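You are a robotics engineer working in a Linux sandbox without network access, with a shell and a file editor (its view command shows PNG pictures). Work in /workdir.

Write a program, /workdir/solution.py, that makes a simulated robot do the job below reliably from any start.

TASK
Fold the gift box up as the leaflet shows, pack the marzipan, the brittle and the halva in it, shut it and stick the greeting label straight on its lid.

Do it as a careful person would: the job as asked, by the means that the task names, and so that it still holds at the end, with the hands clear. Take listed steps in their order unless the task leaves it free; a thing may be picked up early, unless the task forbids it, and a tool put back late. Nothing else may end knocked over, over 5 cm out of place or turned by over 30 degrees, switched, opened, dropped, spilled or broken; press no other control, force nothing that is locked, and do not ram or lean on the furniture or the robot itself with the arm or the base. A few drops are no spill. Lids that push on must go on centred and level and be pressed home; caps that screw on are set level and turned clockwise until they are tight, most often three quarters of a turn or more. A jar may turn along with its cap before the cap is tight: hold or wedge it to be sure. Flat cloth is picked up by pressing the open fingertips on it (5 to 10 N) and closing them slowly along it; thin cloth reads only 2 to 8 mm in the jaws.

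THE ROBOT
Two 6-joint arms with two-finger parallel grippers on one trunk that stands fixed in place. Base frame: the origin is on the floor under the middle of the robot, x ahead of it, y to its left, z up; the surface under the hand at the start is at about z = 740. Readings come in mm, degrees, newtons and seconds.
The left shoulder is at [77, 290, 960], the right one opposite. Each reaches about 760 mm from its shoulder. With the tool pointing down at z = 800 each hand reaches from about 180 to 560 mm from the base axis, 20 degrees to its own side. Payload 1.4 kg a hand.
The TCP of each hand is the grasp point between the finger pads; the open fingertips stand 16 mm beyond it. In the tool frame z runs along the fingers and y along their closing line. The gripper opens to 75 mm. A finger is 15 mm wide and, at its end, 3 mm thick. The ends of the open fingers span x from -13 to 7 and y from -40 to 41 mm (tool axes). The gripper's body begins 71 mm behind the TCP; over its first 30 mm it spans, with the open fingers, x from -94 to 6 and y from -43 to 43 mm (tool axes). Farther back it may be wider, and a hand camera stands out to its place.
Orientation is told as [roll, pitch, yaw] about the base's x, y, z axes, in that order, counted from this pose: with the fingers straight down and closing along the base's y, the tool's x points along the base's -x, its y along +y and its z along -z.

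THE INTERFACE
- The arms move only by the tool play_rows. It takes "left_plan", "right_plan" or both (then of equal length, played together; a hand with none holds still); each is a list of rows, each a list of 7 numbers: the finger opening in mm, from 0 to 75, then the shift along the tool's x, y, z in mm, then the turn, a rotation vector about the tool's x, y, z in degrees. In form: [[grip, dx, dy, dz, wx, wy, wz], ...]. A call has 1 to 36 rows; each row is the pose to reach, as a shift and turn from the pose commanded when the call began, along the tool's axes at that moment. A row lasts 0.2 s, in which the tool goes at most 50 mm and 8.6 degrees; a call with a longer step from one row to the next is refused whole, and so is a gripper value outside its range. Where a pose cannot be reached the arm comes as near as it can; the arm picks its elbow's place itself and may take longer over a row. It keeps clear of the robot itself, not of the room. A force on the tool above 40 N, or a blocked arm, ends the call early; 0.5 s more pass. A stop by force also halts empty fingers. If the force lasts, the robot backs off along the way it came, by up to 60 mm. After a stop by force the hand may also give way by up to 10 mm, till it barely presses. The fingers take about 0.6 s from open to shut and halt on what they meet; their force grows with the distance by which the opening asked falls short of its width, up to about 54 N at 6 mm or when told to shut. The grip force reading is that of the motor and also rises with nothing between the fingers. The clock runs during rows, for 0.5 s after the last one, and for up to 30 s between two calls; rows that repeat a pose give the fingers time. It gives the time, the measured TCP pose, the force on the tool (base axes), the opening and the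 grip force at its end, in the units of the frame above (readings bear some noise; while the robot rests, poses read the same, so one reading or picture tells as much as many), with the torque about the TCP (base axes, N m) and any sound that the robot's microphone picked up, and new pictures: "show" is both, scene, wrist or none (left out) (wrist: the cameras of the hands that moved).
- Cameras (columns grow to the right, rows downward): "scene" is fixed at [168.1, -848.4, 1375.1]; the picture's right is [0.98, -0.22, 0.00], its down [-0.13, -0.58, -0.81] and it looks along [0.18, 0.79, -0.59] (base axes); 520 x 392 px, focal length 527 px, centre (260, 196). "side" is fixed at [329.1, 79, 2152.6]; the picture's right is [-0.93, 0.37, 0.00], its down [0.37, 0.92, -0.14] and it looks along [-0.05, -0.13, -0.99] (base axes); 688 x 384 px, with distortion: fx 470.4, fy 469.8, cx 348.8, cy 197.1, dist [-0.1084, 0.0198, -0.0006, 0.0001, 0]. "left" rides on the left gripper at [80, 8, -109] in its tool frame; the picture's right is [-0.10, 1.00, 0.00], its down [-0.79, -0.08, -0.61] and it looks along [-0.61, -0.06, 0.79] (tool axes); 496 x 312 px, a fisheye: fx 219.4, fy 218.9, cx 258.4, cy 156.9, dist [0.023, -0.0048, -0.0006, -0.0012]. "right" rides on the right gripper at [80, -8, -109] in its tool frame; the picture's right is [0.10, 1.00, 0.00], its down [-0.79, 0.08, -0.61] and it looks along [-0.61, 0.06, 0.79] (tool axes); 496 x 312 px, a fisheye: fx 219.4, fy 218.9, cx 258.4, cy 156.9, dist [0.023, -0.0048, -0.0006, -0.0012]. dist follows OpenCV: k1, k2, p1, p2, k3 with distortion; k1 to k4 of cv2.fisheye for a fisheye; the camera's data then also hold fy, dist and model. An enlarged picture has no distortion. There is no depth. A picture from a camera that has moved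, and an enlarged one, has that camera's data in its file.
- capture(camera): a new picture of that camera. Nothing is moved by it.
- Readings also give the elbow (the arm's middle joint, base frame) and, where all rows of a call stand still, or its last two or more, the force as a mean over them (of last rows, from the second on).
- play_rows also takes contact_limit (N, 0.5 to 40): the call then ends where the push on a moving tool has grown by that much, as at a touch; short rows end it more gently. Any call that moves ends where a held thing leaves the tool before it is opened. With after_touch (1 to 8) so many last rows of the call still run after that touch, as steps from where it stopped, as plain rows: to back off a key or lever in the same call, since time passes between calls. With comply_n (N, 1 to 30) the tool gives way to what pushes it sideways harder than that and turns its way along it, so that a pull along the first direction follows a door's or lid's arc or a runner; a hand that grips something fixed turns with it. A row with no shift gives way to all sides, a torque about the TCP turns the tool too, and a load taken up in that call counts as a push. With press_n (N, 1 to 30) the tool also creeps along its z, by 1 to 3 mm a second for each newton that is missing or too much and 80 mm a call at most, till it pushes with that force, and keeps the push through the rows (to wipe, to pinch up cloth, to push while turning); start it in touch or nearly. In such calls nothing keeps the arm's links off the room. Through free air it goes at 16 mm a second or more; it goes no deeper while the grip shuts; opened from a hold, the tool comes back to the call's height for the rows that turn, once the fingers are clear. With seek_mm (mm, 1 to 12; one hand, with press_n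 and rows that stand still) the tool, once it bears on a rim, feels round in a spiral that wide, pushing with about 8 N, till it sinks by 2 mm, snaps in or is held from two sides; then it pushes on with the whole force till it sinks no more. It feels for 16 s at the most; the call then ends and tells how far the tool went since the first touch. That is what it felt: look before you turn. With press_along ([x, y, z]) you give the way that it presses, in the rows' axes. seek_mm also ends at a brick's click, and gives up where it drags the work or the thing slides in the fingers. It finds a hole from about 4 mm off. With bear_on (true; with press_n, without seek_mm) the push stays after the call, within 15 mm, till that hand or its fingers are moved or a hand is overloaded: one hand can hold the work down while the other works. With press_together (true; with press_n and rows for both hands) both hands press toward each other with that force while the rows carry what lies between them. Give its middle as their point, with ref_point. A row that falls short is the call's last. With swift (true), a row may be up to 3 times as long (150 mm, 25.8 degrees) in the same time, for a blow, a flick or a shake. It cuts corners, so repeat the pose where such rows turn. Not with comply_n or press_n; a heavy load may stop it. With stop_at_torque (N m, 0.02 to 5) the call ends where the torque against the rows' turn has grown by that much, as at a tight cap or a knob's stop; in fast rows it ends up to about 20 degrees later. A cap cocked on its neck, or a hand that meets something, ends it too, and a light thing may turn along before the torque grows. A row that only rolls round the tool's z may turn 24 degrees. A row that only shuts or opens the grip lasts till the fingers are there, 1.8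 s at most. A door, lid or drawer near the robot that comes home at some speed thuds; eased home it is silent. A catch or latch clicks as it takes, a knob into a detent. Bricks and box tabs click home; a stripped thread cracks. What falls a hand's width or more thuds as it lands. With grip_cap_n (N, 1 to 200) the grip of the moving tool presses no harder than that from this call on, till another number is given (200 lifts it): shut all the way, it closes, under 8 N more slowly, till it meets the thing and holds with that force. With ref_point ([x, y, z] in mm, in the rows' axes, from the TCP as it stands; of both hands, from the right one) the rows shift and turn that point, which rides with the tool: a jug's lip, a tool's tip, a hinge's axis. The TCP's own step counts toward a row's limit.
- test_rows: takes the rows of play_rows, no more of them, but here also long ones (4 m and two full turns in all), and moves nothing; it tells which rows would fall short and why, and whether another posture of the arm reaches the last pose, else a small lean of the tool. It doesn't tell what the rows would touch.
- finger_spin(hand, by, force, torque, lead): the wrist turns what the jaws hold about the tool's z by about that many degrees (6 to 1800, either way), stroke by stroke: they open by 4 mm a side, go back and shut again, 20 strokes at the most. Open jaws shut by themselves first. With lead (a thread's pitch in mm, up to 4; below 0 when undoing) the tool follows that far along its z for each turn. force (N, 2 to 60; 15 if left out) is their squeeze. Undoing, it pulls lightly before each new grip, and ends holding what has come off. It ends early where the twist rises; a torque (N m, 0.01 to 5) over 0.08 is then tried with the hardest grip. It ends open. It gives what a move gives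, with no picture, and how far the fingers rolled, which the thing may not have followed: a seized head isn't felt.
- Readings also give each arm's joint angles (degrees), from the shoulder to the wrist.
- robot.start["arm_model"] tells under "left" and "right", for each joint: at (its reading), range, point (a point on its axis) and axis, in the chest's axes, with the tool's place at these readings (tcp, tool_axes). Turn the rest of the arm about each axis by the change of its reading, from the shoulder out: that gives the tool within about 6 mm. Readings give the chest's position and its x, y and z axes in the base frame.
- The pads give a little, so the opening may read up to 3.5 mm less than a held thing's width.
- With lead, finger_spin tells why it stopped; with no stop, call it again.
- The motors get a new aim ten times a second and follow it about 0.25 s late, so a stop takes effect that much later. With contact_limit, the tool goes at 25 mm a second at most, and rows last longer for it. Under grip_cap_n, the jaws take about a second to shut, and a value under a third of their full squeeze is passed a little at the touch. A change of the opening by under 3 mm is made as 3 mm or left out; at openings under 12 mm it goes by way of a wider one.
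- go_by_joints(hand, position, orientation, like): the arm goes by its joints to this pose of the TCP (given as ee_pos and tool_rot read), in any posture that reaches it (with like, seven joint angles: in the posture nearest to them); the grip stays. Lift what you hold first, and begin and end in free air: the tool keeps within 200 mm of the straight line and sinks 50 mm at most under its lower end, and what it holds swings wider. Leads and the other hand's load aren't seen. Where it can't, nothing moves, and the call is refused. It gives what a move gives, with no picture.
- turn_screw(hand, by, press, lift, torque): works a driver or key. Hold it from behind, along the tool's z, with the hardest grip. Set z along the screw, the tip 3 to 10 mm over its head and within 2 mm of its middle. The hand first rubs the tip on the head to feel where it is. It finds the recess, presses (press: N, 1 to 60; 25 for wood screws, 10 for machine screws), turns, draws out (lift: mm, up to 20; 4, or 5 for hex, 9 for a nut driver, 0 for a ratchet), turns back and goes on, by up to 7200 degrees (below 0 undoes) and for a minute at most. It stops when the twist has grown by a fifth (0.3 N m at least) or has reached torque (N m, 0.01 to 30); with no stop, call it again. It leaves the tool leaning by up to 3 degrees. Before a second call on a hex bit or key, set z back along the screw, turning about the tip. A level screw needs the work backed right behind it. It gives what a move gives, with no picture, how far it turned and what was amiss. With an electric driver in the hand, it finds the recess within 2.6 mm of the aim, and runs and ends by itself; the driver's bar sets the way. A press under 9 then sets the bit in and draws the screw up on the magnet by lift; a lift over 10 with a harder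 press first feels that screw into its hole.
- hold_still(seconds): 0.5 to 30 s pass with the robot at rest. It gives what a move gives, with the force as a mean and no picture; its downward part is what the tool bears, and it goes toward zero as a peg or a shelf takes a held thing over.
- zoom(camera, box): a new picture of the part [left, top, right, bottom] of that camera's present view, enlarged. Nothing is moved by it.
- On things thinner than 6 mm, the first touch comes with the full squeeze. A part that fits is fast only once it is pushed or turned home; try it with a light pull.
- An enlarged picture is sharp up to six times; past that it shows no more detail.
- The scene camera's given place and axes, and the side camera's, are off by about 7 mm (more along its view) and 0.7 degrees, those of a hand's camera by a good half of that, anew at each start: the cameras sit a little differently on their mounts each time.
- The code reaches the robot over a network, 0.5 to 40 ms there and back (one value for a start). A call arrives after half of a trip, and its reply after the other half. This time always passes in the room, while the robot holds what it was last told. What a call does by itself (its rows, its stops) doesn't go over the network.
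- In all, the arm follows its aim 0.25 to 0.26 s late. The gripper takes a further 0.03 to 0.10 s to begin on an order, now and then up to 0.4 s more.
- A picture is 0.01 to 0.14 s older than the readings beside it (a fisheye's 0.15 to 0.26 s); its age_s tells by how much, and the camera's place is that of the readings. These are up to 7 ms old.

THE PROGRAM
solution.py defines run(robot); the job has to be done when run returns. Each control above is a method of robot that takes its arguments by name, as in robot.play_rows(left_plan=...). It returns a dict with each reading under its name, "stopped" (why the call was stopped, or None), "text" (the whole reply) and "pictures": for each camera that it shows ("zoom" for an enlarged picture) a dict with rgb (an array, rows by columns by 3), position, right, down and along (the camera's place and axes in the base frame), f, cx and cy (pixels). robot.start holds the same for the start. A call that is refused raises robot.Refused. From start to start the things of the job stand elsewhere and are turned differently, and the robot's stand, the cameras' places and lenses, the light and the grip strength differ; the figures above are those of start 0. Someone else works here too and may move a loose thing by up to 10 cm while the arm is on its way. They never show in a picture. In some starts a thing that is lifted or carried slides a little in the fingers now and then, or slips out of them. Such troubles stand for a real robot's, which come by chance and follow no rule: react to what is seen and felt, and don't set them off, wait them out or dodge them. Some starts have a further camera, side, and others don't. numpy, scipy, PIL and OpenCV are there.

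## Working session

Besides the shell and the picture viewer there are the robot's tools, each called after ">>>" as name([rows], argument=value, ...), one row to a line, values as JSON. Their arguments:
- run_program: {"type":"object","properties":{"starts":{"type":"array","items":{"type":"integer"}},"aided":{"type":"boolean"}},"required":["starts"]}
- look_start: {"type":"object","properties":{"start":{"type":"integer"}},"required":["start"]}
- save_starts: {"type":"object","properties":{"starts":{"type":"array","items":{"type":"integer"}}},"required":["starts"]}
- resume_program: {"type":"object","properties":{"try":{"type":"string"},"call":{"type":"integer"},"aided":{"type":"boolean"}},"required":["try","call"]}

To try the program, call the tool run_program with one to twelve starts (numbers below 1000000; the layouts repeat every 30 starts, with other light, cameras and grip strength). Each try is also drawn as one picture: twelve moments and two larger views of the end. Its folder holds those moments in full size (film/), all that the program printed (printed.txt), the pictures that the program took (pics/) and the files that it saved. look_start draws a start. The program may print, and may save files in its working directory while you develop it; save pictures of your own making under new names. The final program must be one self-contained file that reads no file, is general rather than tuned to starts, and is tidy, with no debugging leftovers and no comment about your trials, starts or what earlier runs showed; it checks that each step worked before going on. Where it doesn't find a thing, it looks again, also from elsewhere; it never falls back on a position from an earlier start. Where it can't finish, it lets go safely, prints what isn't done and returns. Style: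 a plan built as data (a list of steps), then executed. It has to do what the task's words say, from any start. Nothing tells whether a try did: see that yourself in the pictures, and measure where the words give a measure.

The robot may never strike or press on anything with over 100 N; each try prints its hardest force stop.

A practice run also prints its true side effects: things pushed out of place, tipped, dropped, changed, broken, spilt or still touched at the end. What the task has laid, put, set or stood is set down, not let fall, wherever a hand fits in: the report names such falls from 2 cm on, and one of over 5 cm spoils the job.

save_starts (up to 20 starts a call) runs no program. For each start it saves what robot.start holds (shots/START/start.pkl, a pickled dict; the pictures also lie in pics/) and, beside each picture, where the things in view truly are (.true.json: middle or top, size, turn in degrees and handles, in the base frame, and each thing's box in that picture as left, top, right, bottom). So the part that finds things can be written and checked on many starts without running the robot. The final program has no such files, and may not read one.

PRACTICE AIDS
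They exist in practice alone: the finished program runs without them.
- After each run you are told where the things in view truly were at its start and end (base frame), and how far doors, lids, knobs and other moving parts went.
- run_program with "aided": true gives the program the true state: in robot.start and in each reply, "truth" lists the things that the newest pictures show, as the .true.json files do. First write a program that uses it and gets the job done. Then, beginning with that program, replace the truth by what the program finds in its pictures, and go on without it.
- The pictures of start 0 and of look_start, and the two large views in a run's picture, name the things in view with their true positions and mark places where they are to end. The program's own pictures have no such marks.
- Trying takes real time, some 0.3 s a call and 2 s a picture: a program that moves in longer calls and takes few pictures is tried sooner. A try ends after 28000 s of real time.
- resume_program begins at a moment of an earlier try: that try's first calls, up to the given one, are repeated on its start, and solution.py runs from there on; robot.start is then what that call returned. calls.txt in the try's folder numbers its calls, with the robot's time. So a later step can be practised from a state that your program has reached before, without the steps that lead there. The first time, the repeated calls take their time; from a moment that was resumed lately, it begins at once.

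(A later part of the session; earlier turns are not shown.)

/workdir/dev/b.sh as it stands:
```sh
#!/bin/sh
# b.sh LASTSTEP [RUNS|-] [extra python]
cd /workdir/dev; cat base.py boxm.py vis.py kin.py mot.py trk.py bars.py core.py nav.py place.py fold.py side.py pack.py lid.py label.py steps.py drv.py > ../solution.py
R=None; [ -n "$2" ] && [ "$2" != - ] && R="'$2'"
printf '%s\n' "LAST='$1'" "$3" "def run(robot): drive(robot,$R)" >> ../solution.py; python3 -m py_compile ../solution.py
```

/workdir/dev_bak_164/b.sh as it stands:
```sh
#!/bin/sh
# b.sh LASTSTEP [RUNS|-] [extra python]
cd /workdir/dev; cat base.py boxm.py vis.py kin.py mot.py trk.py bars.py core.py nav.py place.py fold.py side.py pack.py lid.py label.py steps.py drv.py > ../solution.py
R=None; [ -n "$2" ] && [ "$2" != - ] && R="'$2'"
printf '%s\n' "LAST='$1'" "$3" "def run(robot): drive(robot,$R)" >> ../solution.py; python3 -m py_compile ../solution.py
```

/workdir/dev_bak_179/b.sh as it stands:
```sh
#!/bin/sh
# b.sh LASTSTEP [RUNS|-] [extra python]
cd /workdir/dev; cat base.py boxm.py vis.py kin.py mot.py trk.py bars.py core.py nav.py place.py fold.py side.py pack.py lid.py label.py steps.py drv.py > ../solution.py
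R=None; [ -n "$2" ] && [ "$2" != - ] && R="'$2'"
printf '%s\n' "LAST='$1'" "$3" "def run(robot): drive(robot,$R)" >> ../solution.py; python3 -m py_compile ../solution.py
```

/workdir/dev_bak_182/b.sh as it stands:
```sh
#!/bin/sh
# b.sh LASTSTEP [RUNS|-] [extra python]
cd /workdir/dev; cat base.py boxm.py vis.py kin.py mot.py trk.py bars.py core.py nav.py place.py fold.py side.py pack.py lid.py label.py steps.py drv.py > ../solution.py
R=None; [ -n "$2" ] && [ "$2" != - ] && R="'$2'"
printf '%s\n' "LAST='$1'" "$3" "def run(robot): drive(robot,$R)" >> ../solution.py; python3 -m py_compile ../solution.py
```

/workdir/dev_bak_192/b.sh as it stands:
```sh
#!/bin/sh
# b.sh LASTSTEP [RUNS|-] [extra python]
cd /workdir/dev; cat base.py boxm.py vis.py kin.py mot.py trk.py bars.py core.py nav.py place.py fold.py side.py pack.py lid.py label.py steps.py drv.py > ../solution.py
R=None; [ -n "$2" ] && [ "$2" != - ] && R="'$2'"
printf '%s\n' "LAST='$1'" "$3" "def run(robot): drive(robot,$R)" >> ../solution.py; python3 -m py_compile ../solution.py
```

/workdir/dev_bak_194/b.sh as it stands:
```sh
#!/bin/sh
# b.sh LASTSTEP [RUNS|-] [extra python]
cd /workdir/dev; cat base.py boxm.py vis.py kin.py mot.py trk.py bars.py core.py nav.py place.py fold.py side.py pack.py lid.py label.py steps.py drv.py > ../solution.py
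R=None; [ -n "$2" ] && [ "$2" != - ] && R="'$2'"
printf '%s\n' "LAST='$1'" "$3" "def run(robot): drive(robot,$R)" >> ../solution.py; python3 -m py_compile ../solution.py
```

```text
truly, at the end (base frame, mm): gift box middle [386.0, -21.0, 741.0], turned -87.0 degrees; marzipan middle [385.0, 36.0, 752.0], turned 0.0 degrees; gift box inside top [390.0, -21.0, 743.0], turned -87.0 degrees; brittle middle [390.0, -72.0, 751.0], turned 5.0 degrees; halva middle [386.0, -16.0, 752.0], turned 0.0 degrees; greeting label middle [386.0, -22.0, 804.0], turned -87.0 degrees; gift box left wall top middle [381.0, 74.0, 804.0], turned to 90.7 degrees (shut 90.0, open 0.0); gift box right wall top middle [391.0, -116.0, 805.0], turned to 81.8 degrees (shut 90.0, open 0.0); gift box left front ear middle [347.0, 72.0, 772.0], turned to 89.5 degrees (shut 90.0, open 0.0); gift box left lid wing middle [382.0, 66.0, 779.0], turned to 90.5 degrees (shut 90.0, open 0.0); gift box left outer wall middle [381.0, 77.0, 773.0], turned to 89.6 degrees (shut 90.0, open 0.0); gift box left inner wall middle [381.0, 70.0, 773.0], turned to 88.6 degrees (shut 90.0, open 0.0); gift box right front ear middle [357.0, -118.0, 772.0], turned to 89.5 degrees (shut 90.0, open 0.0); gift box right outer wall middle [391.0, -119.0, 773.0], turned to 89.6 degrees (shut 90.0, open 0.0); gift box right lid wing middle [391.0, -107.0, 779.0], turned to 92.2 degrees (shut 90.0, open 0.0); gift box right inner wall middle [391.0, -112.0, 774.0], turned to 97.5 degrees (shut 90.0, open 0.0)
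truly, parts that move: gift box right outer wall turns from 90 (shut) to 0 (open) degrees: 0 at the start, -0.2 to 90.4 on the way, 89.6 at the end; gift box front wall turns from 90 (shut) to 0 (open) degrees: 0 at the start, -0.1 to 147.3 on the way, 89.4 at the end; gift box right front ear turns from 90 (shut) to 0 (open) degrees: -0 at the start, -29 to 142.6 on the way, 89.5 at the end; gift box right wall top turns from 90 (shut) to 0 (open) degrees: 0 at the start, 0 to 90.2 on the way, 81.8 at the end; gift box back wall turns from 90 (shut) to 0 (open) degrees: -0 at the start, -0 to 139.2 on the way, 90.9 at the end; gift box right back ear turns from 90 (shut) to 0 (open) degrees: 0 at the start, 0 to 147.1 on the way, 89.6 at the end; gift box left front ear turns from 90 (shut) to 0 (open) degrees: -0 at the start, -30 to 144.7 on the way, 89.5 at the end; gift box right inner wall turns from 90 (shut) to 0 (open) degrees: 0 at the start, -1.8 to 102.4 on the way, 97.5 at the end
lay the label on the lid: the label is not in the jaws
The label lies 4 mm from the lid's middle, 0 degrees off straight.

start 90: the program ran to its end; ended at 1045 s after 444 calls; force stops 0; side effects: none; picture: runs/195_start90/film.png
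truly, at the start (base frame, mm): gift box middle [288.0, -128.0, 741.0], turned -97.0 degrees; marzipan middle [240.0, 225.0, 757.0], turned -91.0 degrees; gift box inside top [292.0, -128.0, 743.0], turned -97.0 degrees; brittle middle [322.0, 230.0, 756.0], turned -87.0 degrees; halva middle [404.0, 234.0, 757.0], turned -83.0 degrees; greeting label middle [409.0, -408.0, 815.0], turned -119.0 degrees; gift box left inner wall middle [312.0, 70.0, 741.0], turned to 0.0 degrees (shut 90.0, open 0.0); gift box right back ear middle [365.0, -260.0, 741.0], turned to 0.0 degrees (shut 90.0, open 0.0); gift box left wall top middle [308.0, 36.0, 741.0], turned to 0.0 degrees (shut 90.0, open 0.0); gift box back wall middle [381.0, -139.0, 741.0], turned to -0.0 degrees (shut 90.0, open 0.0); gift box right outer wall middle [273.0, -257.0, 741.0], turned to 0.0 degrees (shut 90.0, open 0.0); gift box left outer wall middle [304.0, 1.0, 741.0], turned to 0.0 degrees (shut 90.0, open 0.0); gift box right wall top middle [269.0, -292.0, 741.0], turned to 0.0 degrees (shut 90.0, open 0.0); sweets board middle [322.0, 230.0, 744.0], turned -87.0 degrees; gift box right lid wing middle [459.0, -260.0, 741.0], turned to 0.0 degrees (shut 90.0, open 0.0); gift box left back ear middle [394.0, -17.0, 741.0], turned to 0.0 degrees (shut 90.0, open 0.0)
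truly, at the end (base frame, mm): gift box middle [377.0, -16.0, 741.0], turned -79.0 degrees; marzipan middle [371.0, 43.0, 752.0], turned 8.0 degrees; gift box inside top [381.0, -15.0, 743.0], turned -79.0 degrees; brittle middle [387.0, -66.0, 751.0], turned 9.0 degrees; greeting label middle [376.0, -15.0, 804.0], turned -80.0 degrees; gift box right wall top middle [395.0, -110.0, 805.0], turned to 87.6 degrees (shut 90.0, open 0.0); gift box left wall top middle [359.0, 77.0, 805.0], turned to 87.9 degrees (shut 90.0, open 0.0); gift box right outer wall middle [395.0, -113.0, 773.0], turned to 89.6 degrees (shut 90.0, open 0.0); gift box right lid wing middle [393.0, -100.0, 779.0], turned to 92.7 degrees (shut 90.0, open 0.0); gift box right front ear middle [361.0, -116.0, 772.0], turned to 89.5 degrees (shut 90.0, open 0.0); gift box right inner wall middle [394.0, -106.0, 774.0], turned to 91.7 degrees (shut 90.0, open 0.0); gift box left outer wall middle [358.0, 81.0, 773.0], turned to 89.6 degrees (shut 90.0, open 0.0); gift box left front ear middle [325.0, 71.0, 772.0], turned to 89.5 degrees (shut 90.0, open 0.0); gift box left lid wing middle [364.0, 54.0, 785.0], turned to 133.8 degrees (shut 90.0, open 0.0); gift box left inner wall middle [359.0, 74.0, 774.0], turned to 91.5 degrees (shut 90.0, open 0.0); gift box right back ear middle [427.0, -103.0, 771.0], turned to 89.6 degrees (shut 90.0, open 0.0)
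truly, parts that move: gift box left inner wall turns from 90 (shut) to 0 (open) degrees: 0 at the start, 0 to 109.9 on the way, 91.5 at the end; gift box right back ear turns from 90 (shut) to 0 (open) degrees: 0 at the start, 0 to 150.5 on the way, 89.6 at the end; gift box left wall top turns from 90 (shut) to 0 (open) degrees: 0 at the start, 0 to 98.9 on the way, 87.9 at the end; gift box back wall turns from 90 (shut) to 0 (open) degrees: -0 at the start, -0 to 138 on the way, 91 at the end; gift box right outer wall turns from 90 (shut) to 0 (open) degrees: 0 at the start, -0.1 to 90.4 on the way, 89.6 at the end; gift box left outer wall turns from 90 (shut) to 0 (open) degrees: 0 at the start, 0 to 90.4 on the way, 89.6 at the end; gift box right wall top turns from 90 (shut) to 0 (open) degrees: 0 at the start, 0 to 95.2 on the way, 87.6 at the end; gift box right lid wing turns from 90 (shut) to 0 (open) degrees: 0 at the start, -0.5 to 157.1 on the way, 92.7 at the end
The label lies 5 mm from the lid's middle, 1 degrees off straight.

start 92: the program ran to its end; ended at 1172 s after 533 calls; force stops 0; side effects: none; picture: runs/195_start92/film.png
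truly, at the start (base frame, mm): gift box middle [274.0, 2.0, 741.0], turned -118.0 degrees; marzipan middle [409.0, 416.0, 757.0], turned -167.0 degrees; gift box inside top [278.0, 1.0, 743.0], turned -118.0 degrees; brittle middle [433.0, 338.0, 756.0], turned -163.0 degrees; halva middle [457.0, 259.0, 757.0], turned -159.0 degrees; greeting label middle [330.0, -393.0, 815.0], turned -87.0 degrees; gift box front wall middle [192.0, 46.0, 741.0], turned to 0.0 degrees (shut 90.0, open 0.0); gift box back wall middle [357.0, -41.0, 741.0], turned to -0.0 degrees (shut 90.0, open 0.0); gift box left inner wall middle [367.0, 179.0, 741.0], turned to 0.0 degrees (shut 90.0, open 0.0); gift box right outer wall middle [214.0, -113.0, 741.0], turned to 0.0 degrees (shut 90.0, open 0.0); gift box left wall top middle [351.0, 148.0, 741.0], turned to 0.0 degrees (shut 90.0, open 0.0); gift box left front ear middle [250.0, 153.0, 741.0], turned to -0.0 degrees (shut 90.0, open 0.0); gift box right front ear middle [136.0, -63.0, 741.0], turned to -0.0 degrees (shut 90.0, open 0.0); gift box right back ear middle [298.0, -149.0, 741.0], turned to 0.0 degrees (shut 90.0, open 0.0); gift box left outer wall middle [335.0, 118.0, 741.0], turned to 0.0 degrees (shut 90.0, open 0.0); gift box right wall top middle [197.0, -143.0, 741.0], turned to 0.0 degrees (shut 90.0, open 0.0)
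truly, at the end (base frame, mm): gift box middle [373.0, -16.0, 741.0], turned -85.0 degrees; marzipan middle [366.0, 43.0, 752.0], turned -175.0 degrees; gift box inside top [377.0, -16.0, 743.0], turned -85.0 degrees; brittle middle [370.0, -64.0, 751.0], turned -176.0 degrees; halva middle [374.0, -8.0, 752.0], turned -177.0 degrees; greeting label middle [370.0, -19.0, 804.0], turned -86.0 degrees; gift box right wall top middle [382.0, -111.0, 805.0], turned to 80.8 degrees (shut 90.0, open 0.0); gift box left wall top middle [364.0, 79.0, 805.0], turned to 86.7 degrees (shut 90.0, open 0.0); gift box left front ear middle [330.0, 76.0, 772.0], turned to 89.5 degrees (shut 90.0, open 0.0); gift box right lid wing middle [381.0, -102.0, 779.0], turned to 91.3 degrees (shut 90.0, open 0.0); gift box right outer wall middle [382.0, -114.0, 773.0], turned to 89.6 degrees (shut 90.0, open 0.0); gift box left outer wall middle [364.0, 82.0, 773.0], turned to 89.6 degrees (shut 90.0, open 0.0); gift box left lid wing middle [366.0, 67.0, 779.0], turned to 97.8 degrees (shut 90.0, open 0.0); gift box right inner wall middle [381.0, -107.0, 775.0], turned to 98.4 degrees (shut 90.0, open 0.0); gift box left inner wall middle [365.0, 75.0, 774.0], turned to 92.7 degrees (shut 90.0, open 0.0); gift box right back ear middle [415.0, -108.0, 771.0], turned to 89.6 degrees (shut 90.0, open 0.0)
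truly, parts that move: gift box front wall turns from 90 (shut) to 0 (open) degrees: 0 at the start, 0 to 145.6 on the way, 89.3 at the end; gift box back wall turns from 90 (shut) to 0 (open) degrees: -0 at the start, -0 to 138.1 on the way, 91 at the end; gift box left inner wall turns from 90 (shut) to 0 (open) degrees: 0 at the start, -0.1 to 93 on the way, 92.7 at the end; gift box right outer wall turns from 90 (shut) to 0 (open) degrees: 0 at the start, 0 to 90.3 on the way, 89.6 at the end; gift box left wall top turns from 90 (shut) to 0 (open) degrees: 0 at the start, 0 to 98.6 on the way, 86.7 at the end; gift box left front ear turns from 90 (shut) to 0 (open) degrees: -0 at the start, -26.6 to 151.8 on the way, 89.5 at the end; gift box right front ear turns from 90 (shut) to 0 (open) degrees: -0 at the start, -25.5 to 141.9 on the way, 89.5 at the end; gift box right back ear turns from 90 (shut) to 0 (open) degrees: 0 at the start, 0 to 142.8 on the way, 89.6 at the end
pack the brittle: the hand does not get to the brittle
pack the brittle: the hand does not get to the brittle
The label lies 2 mm from the lid's middle, 1 degrees off straight.

start 96: the program ran to its end; ended at 1093 s after 467 calls; force stops 0; side effects: none; picture: runs/195_start96/film.png
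truly, at the start (base frame, mm): gift box middle [304.0, 100.0, 741.0], turned -58.0 degrees; marzipan middle [520.0, 433.0, 757.0], turned 88.0 degrees; gift box inside top [308.0, 102.0, 743.0], turned -58.0 degrees; brittle middle [438.0, 430.0, 756.0], turned 92.0 degrees; halva middle [356.0, 426.0, 757.0], turned 96.0 degrees; greeting label middle [412.0, -290.0, 815.0], turned -85.0 degrees; gift box right front ear middle [292.0, -53.0, 741.0], turned to -0.0 degrees (shut 90.0, open 0.0); gift box front wall middle [226.0, 50.0, 741.0], turned to 0.0 degrees (shut 90.0, open 0.0); gift box right outer wall middle [374.0, -10.0, 741.0], turned to 0.0 degrees (shut 90.0, open 0.0); gift box right wall top middle [392.0, -40.0, 741.0], turned to 0.0 degrees (shut 90.0, open 0.0); gift box right inner wall middle [411.0, -69.0, 741.0], turned to 0.0 degrees (shut 90.0, open 0.0); gift box right back ear middle [447.0, 45.0, 741.0], turned to 0.0 degrees (shut 90.0, open 0.0); gift box back wall middle [383.0, 149.0, 741.0], turned to -0.0 degrees (shut 90.0, open 0.0); gift box left front ear middle [161.0, 154.0, 741.0], turned to -0.0 degrees (shut 90.0, open 0.0); gift box left outer wall middle [235.0, 210.0, 741.0], turned to 0.0 degrees (shut 90.0, open 0.0); gift box left wall top middle [216.0, 239.0, 741.0], turned to 0.0 degrees (shut 90.0, open 0.0)
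truly, at the end (base frame, mm): gift box middle [385.0, -31.0, 741.0], turned -84.0 degrees; marzipan middle [383.0, 27.0, 752.0], turned 5.0 degrees; brittle middle [393.0, -81.0, 751.0], turned 7.0 degrees; halva middle [382.0, -24.0, 752.0], turned 7.0 degrees; greeting label middle [386.0, -31.0, 804.0], turned -84.0 degrees; gift box left wall top middle [375.0, 63.0, 805.0], turned to 90.0 degrees (shut 90.0, open 0.0); gift box right wall top middle [395.0, -126.0, 805.0], turned to 85.9 degrees (shut 90.0, open 0.0); gift box left front ear middle [341.0, 60.0, 772.0], turned to 89.5 degrees (shut 90.0, open 0.0); gift box left outer wall middle [374.0, 67.0, 773.0], turned to 89.6 degrees (shut 90.0, open 0.0); gift box left lid wing middle [376.0, 54.0, 779.0], turned to 93.3 degrees (shut 90.0, open 0.0); gift box left inner wall middle [375.0, 60.0, 773.0], turned to 89.3 degrees (shut 90.0, open 0.0); gift box right lid wing middle [395.0, -117.0, 779.0], turned to 91.0 degrees (shut 90.0, open 0.0); gift box right outer wall middle [395.0, -129.0, 773.0], turned to 89.6 degrees (shut 90.0, open 0.0); gift box right front ear middle [361.0, -130.0, 772.0], turned to 89.5 degrees (shut 90.0, open 0.0); gift box right inner wall middle [395.0, -122.0, 774.0], turned to 93.5 degrees (shut 90.0, open 0.0); gift box left back ear middle [408.0, 67.0, 771.0], turned to 89.6 degrees (shut 90.0, open 0.0)
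truly, parts that move: gift box right front ear turns from 90 (shut) to 0 (open) degrees: -0 at the start, -54.7 to 143.6 on the way, 89.5 at the end; gift box front wall turns from 90 (shut) to 0 (open) degrees: 0 at the start, 0 to 153.9 on the way, 89.4 at the end; gift box right outer wall turns from 90 (shut) to 0 (open) degrees: 0 at the start, 0 to 90.4 on the way, 89.6 at the end; gift box right wall top turns from 90 (shut) to 0 (open) degrees: 0 at the start, 0 to 88.3 on the way, 85.9 at the end; gift box right inner wall turns from 90 (shut) to 0 (open) degrees: 0 at the start, -0.4 to 110.8 on the way, 93.5 at the end; gift box right back ear turns from 90 (shut) to 0 (open) degrees: 0 at the start, -5.3 to 147.9 on the way, 89.6 at the end; gift box back wall turns from 90 (shut) to 0 (open) degrees: -0 at the start, -0 to 139.3 on the way, 91 at the end; gift box left front ear turns from 90 (shut) to 0 (open) degrees: -0 at the start, -54.8 to 147.2 on the way, 89.5 at the end
roll the right side over the ears: the tabs did not click
The label lies 7 mm from the lid's middle, 0 degrees off straight.

start 102: the program ran to its end; ended at 1085 s after 457 calls; force stops 1, the hardest at 40 N; side effects: none; picture: runs/195_start102/film.png
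truly, at the start (base frame, mm): gift box middle [462.0, -98.0, 741.0], turned -119.0 degrees; marzipan middle [439.0, 326.0, 757.0], turned -134.0 degrees; gift box inside top [466.0, -100.0, 743.0], turned -119.0 degrees; brittle middle [501.0, 274.0, 756.0], turned -130.0 degrees; halva middle [564.0, 221.0, 757.0], turned -126.0 degrees; greeting label middle [551.0, -481.0, 815.0], turned -109.0 degrees; gift box left front ear middle [442.0, 53.0, 741.0], turned to -0.0 degrees (shut 90.0, open 0.0); gift box front wall middle [381.0, -53.0, 741.0], turned to 0.0 degrees (shut 90.0, open 0.0); gift box left outer wall middle [526.0, 15.0, 741.0], turned to 0.0 degrees (shut 90.0, open 0.0); gift box right inner wall middle [365.0, -272.0, 741.0], turned to 0.0 degrees (shut 90.0, open 0.0); gift box left wall top middle [543.0, 45.0, 741.0], turned to 0.0 degrees (shut 90.0, open 0.0); gift box left inner wall middle [560.0, 75.0, 741.0], turned to 0.0 degrees (shut 90.0, open 0.0); sweets board middle [501.0, 274.0, 744.0], turned -130.0 degrees; gift box right wall top middle [382.0, -242.0, 741.0], turned to 0.0 degrees (shut 90.0, open 0.0); gift box right front ear middle [323.0, -160.0, 741.0], turned to -0.0 degrees (shut 90.0, open 0.0); gift box right outer wall middle [399.0, -212.0, 741.0], turned to 0.0 degrees (shut 90.0, open 0.0)
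truly, at the end (base frame, mm): gift box middle [380.0, -25.0, 741.0], turned -81.0 degrees; marzipan middle [371.0, 37.0, 752.0], turned -172.0 degrees; gift box inside top [384.0, -24.0, 743.0], turned -81.0 degrees; brittle middle [385.0, -71.0, 751.0], turned -170.0 degrees; halva middle [376.0, -13.0, 752.0], turned -172.0 degrees; greeting label middle [379.0, -25.0, 804.0], turned -81.0 degrees; gift box left wall top middle [365.0, 69.0, 805.0], turned to 87.9 degrees (shut 90.0, open 0.0); gift box right wall top middle [395.0, -119.0, 805.0], turned to 85.5 degrees (shut 90.0, open 0.0); gift box left front ear middle [331.0, 64.0, 772.0], turned to 89.5 degrees (shut 90.0, open 0.0); gift box left lid wing middle [366.0, 62.0, 779.0], turned to 89.1 degrees (shut 90.0, open 0.0); gift box right front ear middle [361.0, -124.0, 772.0], turned to 89.5 degrees (shut 90.0, open 0.0); gift box right lid wing middle [394.0, -110.0, 779.0], turned to 90.5 degrees (shut 90.0, open 0.0); gift box right outer wall middle [395.0, -122.0, 773.0], turned to 89.6 degrees (shut 90.0, open 0.0); gift box left outer wall middle [364.0, 73.0, 773.0], turned to 89.6 degrees (shut 90.0, open 0.0); gift box right inner wall middle [394.0, -115.0, 774.0], turned to 93.8 degrees (shut 90.0, open 0.0); gift box left inner wall middle [365.0, 66.0, 774.0], turned to 91.5 degrees (shut 90.0, open 0.0)
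truly, parts that move: gift box left front ear turns from 90 (shut) to 0 (open) degrees: -0 at the start, -42.3 to 148.4 on the way, 89.5 at the end; gift box front wall turns from 90 (shut) to 0 (open) degrees: 0 at the start, 0 to 150.3 on the way, 89.4 at the end; gift box left outer wall turns from 90 (shut) to 0 (open) degrees: 0 at the start, -0.1 to 90.4 on the way, 89.6 at the end; gift box right inner wall turns from 90 (shut) to 0 (open) degrees: 0 at the start, 0 to 110.2 on the way, 93.8 at the end; gift box left wall top turns from 90 (shut) to 0 (open) degrees: 0 at the start, 0 to 89.4 on the way, 87.9 at the end; gift box left inner wall turns from 90 (shut) to 0 (open) degrees: 0 at the start, 0 to 109.6 on the way, 91.5 at the end; gift box right wall top turns from 90 (shut) to 0 (open) degrees: 0 at the start, 0 to 88.5 on the way, 85.5 at the end; gift box right front ear turns from 90 (shut) to 0 (open) degrees: -0 at the start, -41.8 to 152.6 on the way, 89.5 at the end
The label lies 4 mm from the lid's middle, 1 degrees off straight.
```

```bash
cd /workdir; ls runs/195_start109 runs/195_start109/film; ls runs/195_start109/pics | wc -l; tail -62 runs/195_start109/calls.txt | cut -c1-150 | head -40
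```

```text
runs/195_start109:
calls.txt
film
film.png
pics
printed.txt
solution.py

runs/195_start109/film:
00_0s.png
01_19s.png
02_61s.png
03_85s.png
04_118s.png
05_174s.png
06_228s.png
07_332s.png
08_420s.png
09_525s.png
10_737s.png
11_811s.png
202
282 646.9 s capture
283 649.2 s play_rows
284 657.0 s play_rows
285 659.3 s play_rows
286 663.7 s play_rows
287 665.2 s hold_still
288 666.7 s play_rows
289 669.3 s play_rows
290 672.6 s play_rows
291 676.5 s play_rows
292 681.1 s play_rows
293 681.1 s capture
294 681.1 s capture
295 697.5 s play_rows
296 697.5 s capture
297 701.5 s play_rows
298 703.3 s play_rows
299 707.2 s play_rows
300 707.2 s capture
301 709.5 s play_rows
302 717.3 s play_rows
303 719.7 s play_rows
304 724.1 s play_rows
305 725.6 s hold_still
306 727.1 s play_rows
307 729.6 s play_rows
308 733.0 s play_rows
309 736.8 s play_rows
310 741.5 s play_rows
311 741.5 s capture
312 741.5 s capture
313 746.2 s play_rows
314 746.2 s capture
315 746.3 s capture
316 749.1 s play_rows
317 751.3 s play_rows
318 751.3 s capture
319 755.5 s play_rows
320 756.4 s play_rows
321 757.8 s play_rows
```

View /workdir/runs/195_start90/film.png

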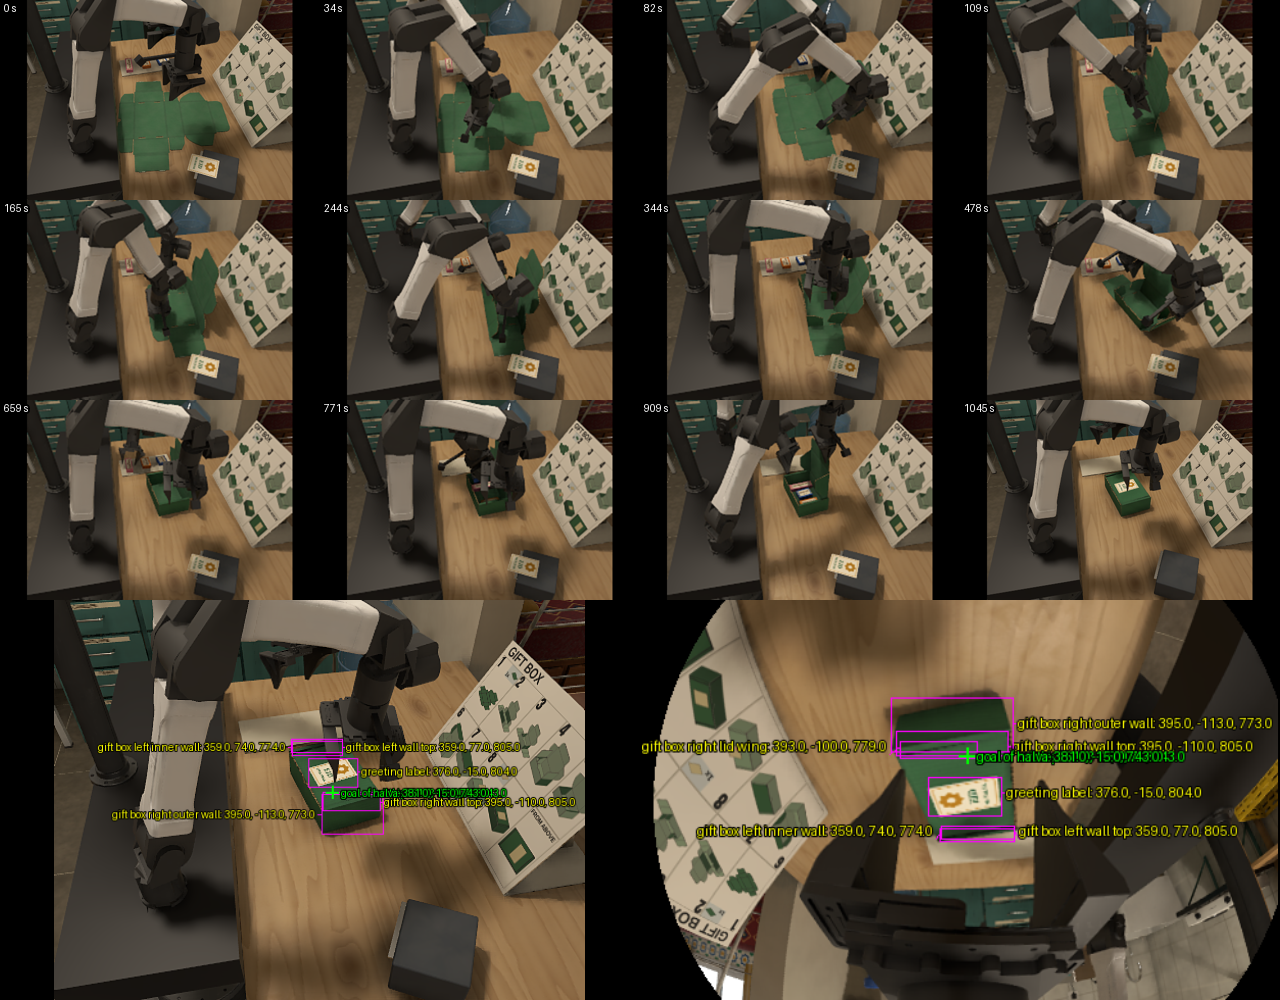

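```bash
cd /workdir; ls runs/195_start109/pics/*.png | tail -22 | xargs -n1 basename | tr '\n' ' '; python3 - <<'E'
import cv2,glob,numpy as np
f=sorted(glob.glob('/workdir/runs/195_start109/pics/*left.png'))[-9:]
ims=[cv2.imread(x) for x in f]
for im,x in zip(ims,f): cv2.putText(im,x.split('/')[-1],(5,20),0,.6,(0,255,255),1)
cv2.imwrite('/workdir/v/a.png',np.vstack([np.hstack(ims[i:i+3]) for i in (0,3,6)]))
E
dev/b.sh end - 'MAXT=2; PEEK=0'
```

```text
308_left.png 309_right.png 313_right.png 319_left.png 320_right.png 322_right.png 326_left.png 338_left.png 339_right.png 342_right.png 346_left.png 358_left.png 359_right.png 361_left.png 362_right.png 365_right.png 371_left.png 372_right.png 374_right.png 379_left.png 390_left.png 391_right.png 
```

View /workdir/v/a.png

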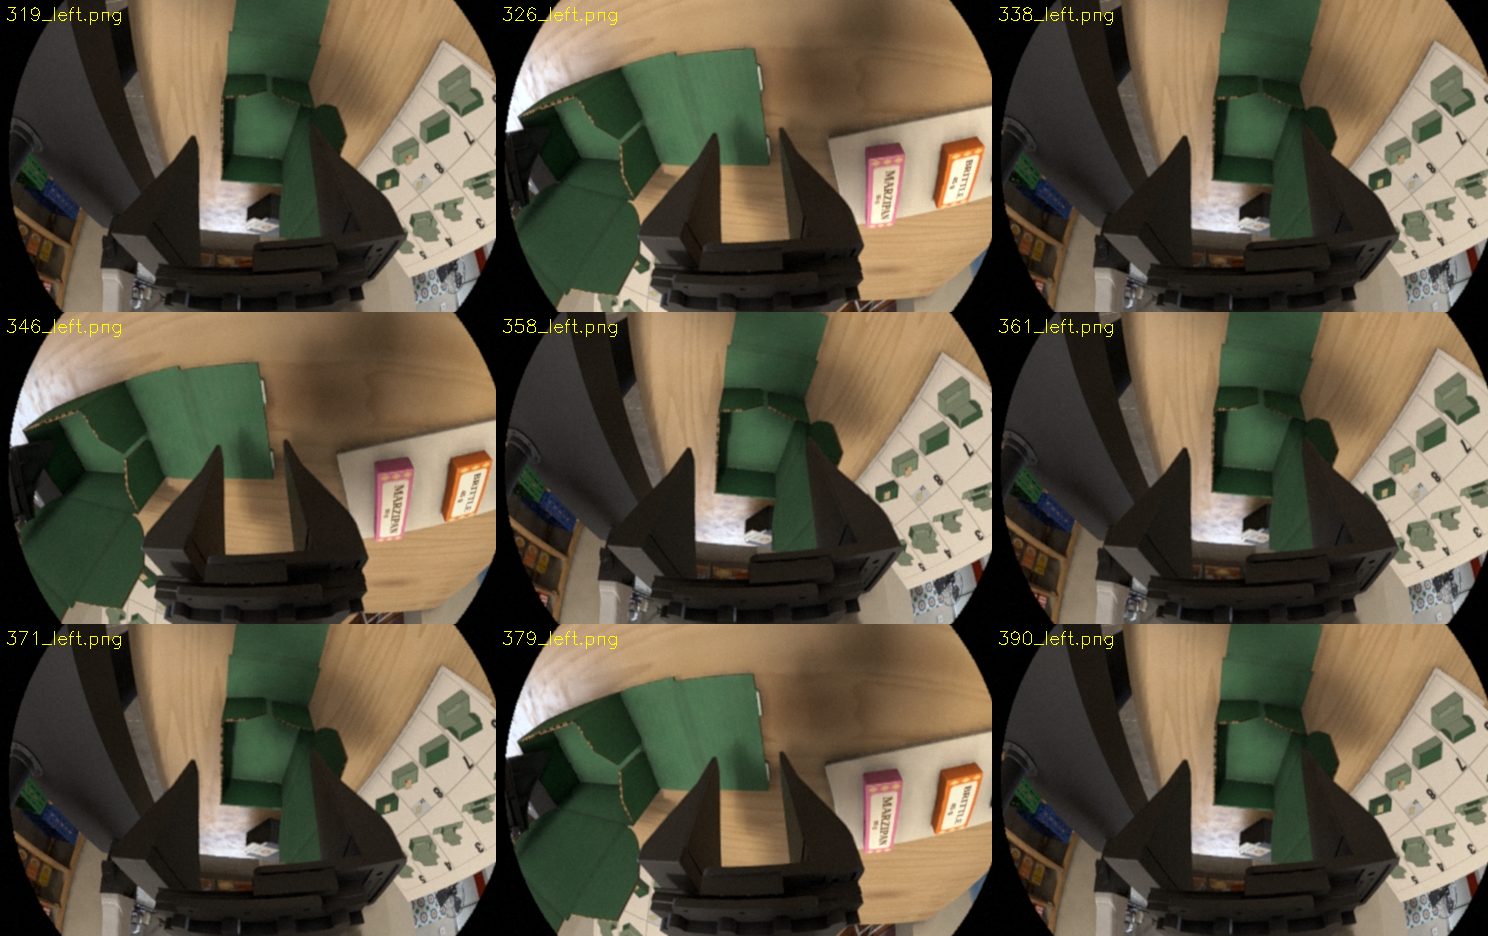

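>>> run_program(starts=[109,92,114], aided=true)

```text
start 109: the program ran to its end; ended at 1021 s after 444 calls; force stops 0; side effects: none; picture: runs/196_start109/film.png
truly, at the start (base frame, mm): gift box middle [258.0, 31.0, 741.0], turned -86.0 degrees; marzipan middle [436.0, 293.0, 757.0], turned 13.0 degrees; gift box inside top [262.0, 32.0, 743.0], turned -86.0 degrees; brittle middle [412.0, 371.0, 756.0], turned 17.0 degrees; halva middle [388.0, 450.0, 757.0], turned 21.0 degrees; greeting label middle [415.0, -344.0, 815.0], turned -117.0 degrees; gift box right outer wall middle [267.0, -98.0, 741.0], turned to 0.0 degrees (shut 90.0, open 0.0); gift box left inner wall middle [245.0, 230.0, 741.0], turned to 0.0 degrees (shut 90.0, open 0.0); gift box right wall top middle [269.0, -133.0, 741.0], turned to 0.0 degrees (shut 90.0, open 0.0); gift box left wall top middle [247.0, 196.0, 741.0], turned to 0.0 degrees (shut 90.0, open 0.0); gift box left back ear middle [342.0, 160.0, 741.0], turned to 0.0 degrees (shut 90.0, open 0.0); gift box right back ear middle [358.0, -85.0, 741.0], turned to 0.0 degrees (shut 90.0, open 0.0); gift box right front ear middle [175.0, -97.0, 741.0], turned to 0.0 degrees (shut 90.0, open 0.0); gift box left outer wall middle [250.0, 161.0, 741.0], turned to 0.0 degrees (shut 90.0, open 0.0); gift box back wall middle [351.0, 38.0, 741.0], turned to -0.0 degrees (shut 90.0, open 0.0); gift box front wall middle [166.0, 25.0, 741.0], turned to 0.0 degrees (shut 90.0, open 0.0)
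truly, at the end (base frame, mm): gift box middle [364.0, -18.0, 741.0], turned -81.0 degrees; marzipan middle [354.0, 46.0, 752.0], turned 6.0 degrees; gift box inside top [368.0, -17.0, 743.0], turned -81.0 degrees; brittle middle [370.0, -65.0, 751.0], turned 8.0 degrees; halva middle [358.0, -4.0, 752.0], turned 7.0 degrees; greeting label middle [366.0, -23.0, 804.0], turned -82.0 degrees; gift box left wall top middle [350.0, 77.0, 805.0], turned to 86.1 degrees (shut 90.0, open 0.0); gift box right wall top middle [379.0, -112.0, 805.0], turned to 88.6 degrees (shut 90.0, open 0.0); gift box left lid wing middle [352.0, 69.0, 779.0], turned to 89.2 degrees (shut 90.0, open 0.0); gift box left front ear middle [316.0, 71.0, 772.0], turned to 89.5 degrees (shut 90.0, open 0.0); gift box left outer wall middle [350.0, 80.0, 773.0], turned to 89.6 degrees (shut 90.0, open 0.0); gift box right front ear middle [345.0, -117.0, 772.0], turned to 89.5 degrees (shut 90.0, open 0.0); gift box right outer wall middle [379.0, -115.0, 773.0], turned to 89.6 degrees (shut 90.0, open 0.0); gift box right lid wing middle [378.0, -103.0, 779.0], turned to 91.8 degrees (shut 90.0, open 0.0); gift box left inner wall middle [351.0, 73.0, 774.0], turned to 93.2 degrees (shut 90.0, open 0.0); gift box right inner wall middle [378.0, -108.0, 774.0], turned to 90.8 degrees (shut 90.0, open 0.0)
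truly, parts that move: gift box right outer wall turns from 90 (shut) to 0 (open) degrees: 0 at the start, 0 to 90.5 on the way, 89.6 at the end; gift box left inner wall turns from 90 (shut) to 0 (open) degrees: 0 at the start, 0 to 101.8 on the way, 93.2 at the end; gift box right wall top turns from 90 (shut) to 0 (open) degrees: 0 at the start, 0 to 90.6 on the way, 88.6 at the end; gift box left wall top turns from 90 (shut) to 0 (open) degrees: 0 at the start, 0 to 99 on the way, 86.1 at the end; gift box left back ear turns from 90 (shut) to 0 (open) degrees: 0 at the start, 0 to 148.1 on the way, 89.6 at the end; gift box right back ear turns from 90 (shut) to 0 (open) degrees: 0 at the start, -2.2 to 142.9 on the way, 89.6 at the end; gift box right front ear turns from 90 (shut) to 0 (open) degrees: 0 at the start, -27.3 to 139.7 on the way, 89.5 at the end; gift box left outer wall turns from 90 (shut) to 0 (open) degrees: 0 at the start, -0.3 to 90.4 on the way, 89.6 at the end
DONE 444 label 2,-5,62,-1,2 1,65,10,-3,0 -0,-47,10,-1,0 -3,15,10,-2,0 []

start 92: the program ran to its end; ended at 1026 s after 448 calls; force stops 0; side effects: none; picture: runs/196_start92/film.png
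truly, at the start (base frame, mm): gift box middle [274.0, 2.0, 741.0], turned -118.0 degrees; marzipan middle [409.0, 416.0, 757.0], turned -167.0 degrees; gift box inside top [278.0, 1.0, 743.0], turned -118.0 degrees; brittle middle [433.0, 338.0, 756.0], turned -163.0 degrees; halva middle [457.0, 259.0, 757.0], turned -159.0 degrees; greeting label middle [330.0, -393.0, 815.0], turned -87.0 degrees; gift box front wall middle [192.0, 46.0, 741.0], turned to 0.0 degrees (shut 90.0, open 0.0); gift box back wall middle [357.0, -41.0, 741.0], turned to -0.0 degrees (shut 90.0, open 0.0); gift box left inner wall middle [367.0, 179.0, 741.0], turned to 0.0 degrees (shut 90.0, open 0.0); gift box right outer wall middle [214.0, -113.0, 741.0], turned to 0.0 degrees (shut 90.0, open 0.0); gift box left wall top middle [351.0, 148.0, 741.0], turned to 0.0 degrees (shut 90.0, open 0.0); gift box left front ear middle [250.0, 153.0, 741.0], turned to -0.0 degrees (shut 90.0, open 0.0); gift box right front ear middle [136.0, -63.0, 741.0], turned to -0.0 degrees (shut 90.0, open 0.0); gift box right back ear middle [298.0, -149.0, 741.0], turned to 0.0 degrees (shut 90.0, open 0.0); gift box left outer wall middle [335.0, 118.0, 741.0], turned to 0.0 degrees (shut 90.0, open 0.0); gift box right wall top middle [197.0, -143.0, 741.0], turned to 0.0 degrees (shut 90.0, open 0.0)
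truly, at the end (base frame, mm): gift box middle [375.0, -15.0, 741.0], turned -87.0 degrees; marzipan middle [368.0, 41.0, 752.0], turned -179.0 degrees; gift box inside top [379.0, -15.0, 743.0], turned -87.0 degrees; brittle middle [377.0, -67.0, 751.0], turned -179.0 degrees; halva middle [372.0, -4.0, 752.0], turned -178.0 degrees; greeting label middle [376.0, -25.0, 804.0], turned -87.0 degrees; gift box left wall top middle [370.0, 80.0, 805.0], turned to 88.1 degrees (shut 90.0, open 0.0); gift box right wall top middle [380.0, -110.0, 805.0], turned to 89.3 degrees (shut 90.0, open 0.0); gift box left outer wall middle [370.0, 83.0, 773.0], turned to 89.6 degrees (shut 90.0, open 0.0); gift box left lid wing middle [371.0, 67.0, 779.0], turned to 102.1 degrees (shut 90.0, open 0.0); gift box left front ear middle [336.0, 78.0, 772.0], turned to 89.5 degrees (shut 90.0, open 0.0); gift box left inner wall middle [371.0, 76.0, 774.0], turned to 91.3 degrees (shut 90.0, open 0.0); gift box right outer wall middle [380.0, -114.0, 773.0], turned to 89.6 degrees (shut 90.0, open 0.0); gift box right lid wing middle [380.0, -100.0, 779.0], turned to 94.4 degrees (shut 90.0, open 0.0); gift box left back ear middle [404.0, 82.0, 771.0], turned to 89.6 degrees (shut 90.0, open 0.0); gift box right inner wall middle [380.0, -106.0, 774.0], turned to 90.1 degrees (shut 90.0, open 0.0)
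truly, parts that move: gift box front wall turns from 90 (shut) to 0 (open) degrees: 0 at the start, 0 to 153.7 on the way, 89.2 at the end; gift box back wall turns from 90 (shut) to 0 (open) degrees: -0 at the start, -0 to 138.5 on the way, 91.2 at the end; gift box left inner wall turns from 90 (shut) to 0 (open) degrees: 0 at the start, 0 to 109.6 on the way, 91.3 at the end; gift box right outer wall turns from 90 (shut) to 0 (open) degrees: 0 at the start, -0.1 to 90.4 on the way, 89.6 at the end; gift box left wall top turns from 90 (shut) to 0 (open) degrees: 0 at the start, 0 to 98.8 on the way, 88.1 at the end; gift box left front ear turns from 90 (shut) to 0 (open) degrees: -0 at the start, -53.6 to 149.9 on the way, 89.5 at the end; gift box right front ear turns from 90 (shut) to 0 (open) degrees: -0 at the start, -53.4 to 142.5 on the way, 89.5 at the end; gift box right back ear turns from 90 (shut) to 0 (open) degrees: 0 at the start, 0 to 145.2 on the way, 89.6 at the end
DONE 448 label 1,-10,62,0,2 -3,56,10,178,0 0,-52,10,178,0 -2,11,10,179,0 []

start 114: the program ran to its end; ended at 1037 s after 454 calls; force stops 0; side effects: none; picture: runs/196_start114/film.png
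truly, at the start (base frame, mm): gift box middle [348.0, -42.0, 741.0], turned -106.0 degrees; marzipan middle [378.0, 258.0, 757.0], turned 26.0 degrees; gift box inside top [352.0, -43.0, 743.0], turned -106.0 degrees; brittle middle [337.0, 328.0, 756.0], turned 30.0 degrees; halva middle [296.0, 399.0, 757.0], turned 34.0 degrees; greeting label middle [483.0, -408.0, 815.0], turned -76.0 degrees; gift box right outer wall middle [313.0, -167.0, 741.0], turned to 0.0 degrees (shut 90.0, open 0.0); gift box front wall middle [258.0, -17.0, 741.0], turned to 0.0 degrees (shut 90.0, open 0.0); gift box right front ear middle [226.0, -135.0, 741.0], turned to -0.0 degrees (shut 90.0, open 0.0); gift box right wall top middle [303.0, -201.0, 741.0], turned to 0.0 degrees (shut 90.0, open 0.0); gift box back wall middle [437.0, -67.0, 741.0], turned to -0.0 degrees (shut 90.0, open 0.0); gift box right back ear middle [403.0, -185.0, 741.0], turned to 0.0 degrees (shut 90.0, open 0.0); gift box left front ear middle [292.0, 100.0, 741.0], turned to -0.0 degrees (shut 90.0, open 0.0); gift box right inner wall middle [294.0, -234.0, 741.0], turned to 0.0 degrees (shut 90.0, open 0.0); gift box left inner wall middle [401.0, 150.0, 741.0], turned to 0.0 degrees (shut 90.0, open 0.0); gift box left wall top middle [392.0, 117.0, 741.0], turned to 0.0 degrees (shut 90.0, open 0.0)
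truly, at the end (base frame, mm): gift box middle [397.0, -31.0, 741.0], turned -91.0 degrees; marzipan middle [400.0, 21.0, 752.0], turned -4.0 degrees; gift box inside top [401.0, -31.0, 743.0], turned -91.0 degrees; brittle middle [394.0, -81.0, 751.0], turned 0.0 degrees; halva middle [395.0, -25.0, 752.0], turned -3.0 degrees; greeting label middle [397.0, -32.0, 804.0], turned -92.0 degrees; gift box right wall top middle [394.0, -126.0, 805.0], turned to 80.4 degrees (shut 90.0, open 0.0); gift box left wall top middle [399.0, 64.0, 804.0], turned to 90.9 degrees (shut 90.0, open 0.0); gift box right lid wing middle [395.0, -118.0, 779.0], turned to 89.7 degrees (shut 90.0, open 0.0); gift box right outer wall middle [394.0, -129.0, 773.0], turned to 89.6 degrees (shut 90.0, open 0.0); gift box right front ear middle [360.0, -125.0, 772.0], turned to 89.5 degrees (shut 90.0, open 0.0); gift box right inner wall middle [395.0, -122.0, 775.0], turned to 98.8 degrees (shut 90.0, open 0.0); gift box left outer wall middle [399.0, 68.0, 773.0], turned to 89.6 degrees (shut 90.0, open 0.0); gift box left front ear middle [365.0, 65.0, 772.0], turned to 89.5 degrees (shut 90.0, open 0.0); gift box left lid wing middle [400.0, 51.0, 779.0], turned to 101.9 degrees (shut 90.0, open 0.0); gift box left inner wall middle [399.0, 61.0, 773.0], turned to 88.4 degrees (shut 90.0, open 0.0)
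truly, parts that move: gift box right outer wall turns from 90 (shut) to 0 (open) degrees: 0 at the start, 0 to 90.4 on the way, 89.6 at the end; gift box front wall turns from 90 (shut) to 0 (open) degrees: 0 at the start, 0 to 147.8 on the way, 89.3 at the end; gift box right front ear turns from 90 (shut) to 0 (open) degrees: -0 at the start, -31.6 to 142.6 on the way, 89.5 at the end; gift box right wall top turns from 90 (shut) to 0 (open) degrees: 0 at the start, 0 to 83.7 on the way, 80.4 at the end; gift box back wall turns from 90 (shut) to 0 (open) degrees: -0 at the start, -0 to 139.3 on the way, 90.8 at the end; gift box right back ear turns from 90 (shut) to 0 (open) degrees: 0 at the start, 0 to 147.6 on the way, 89.6 at the end; gift box left front ear turns from 90 (shut) to 0 (open) degrees: -0 at the start, -32.4 to 147.8 on the way, 89.5 at the end; gift box right inner wall turns from 90 (shut) to 0 (open) degrees: 0 at the start, -1.9 to 109.9 on the way, 98.8 at the end
DONE 454 label 1,-1,62,-1,2 3,52,10,-3,0 -1,-50,10,1,0 -1,6,10,-2,0 ['54press_lid@436']
```

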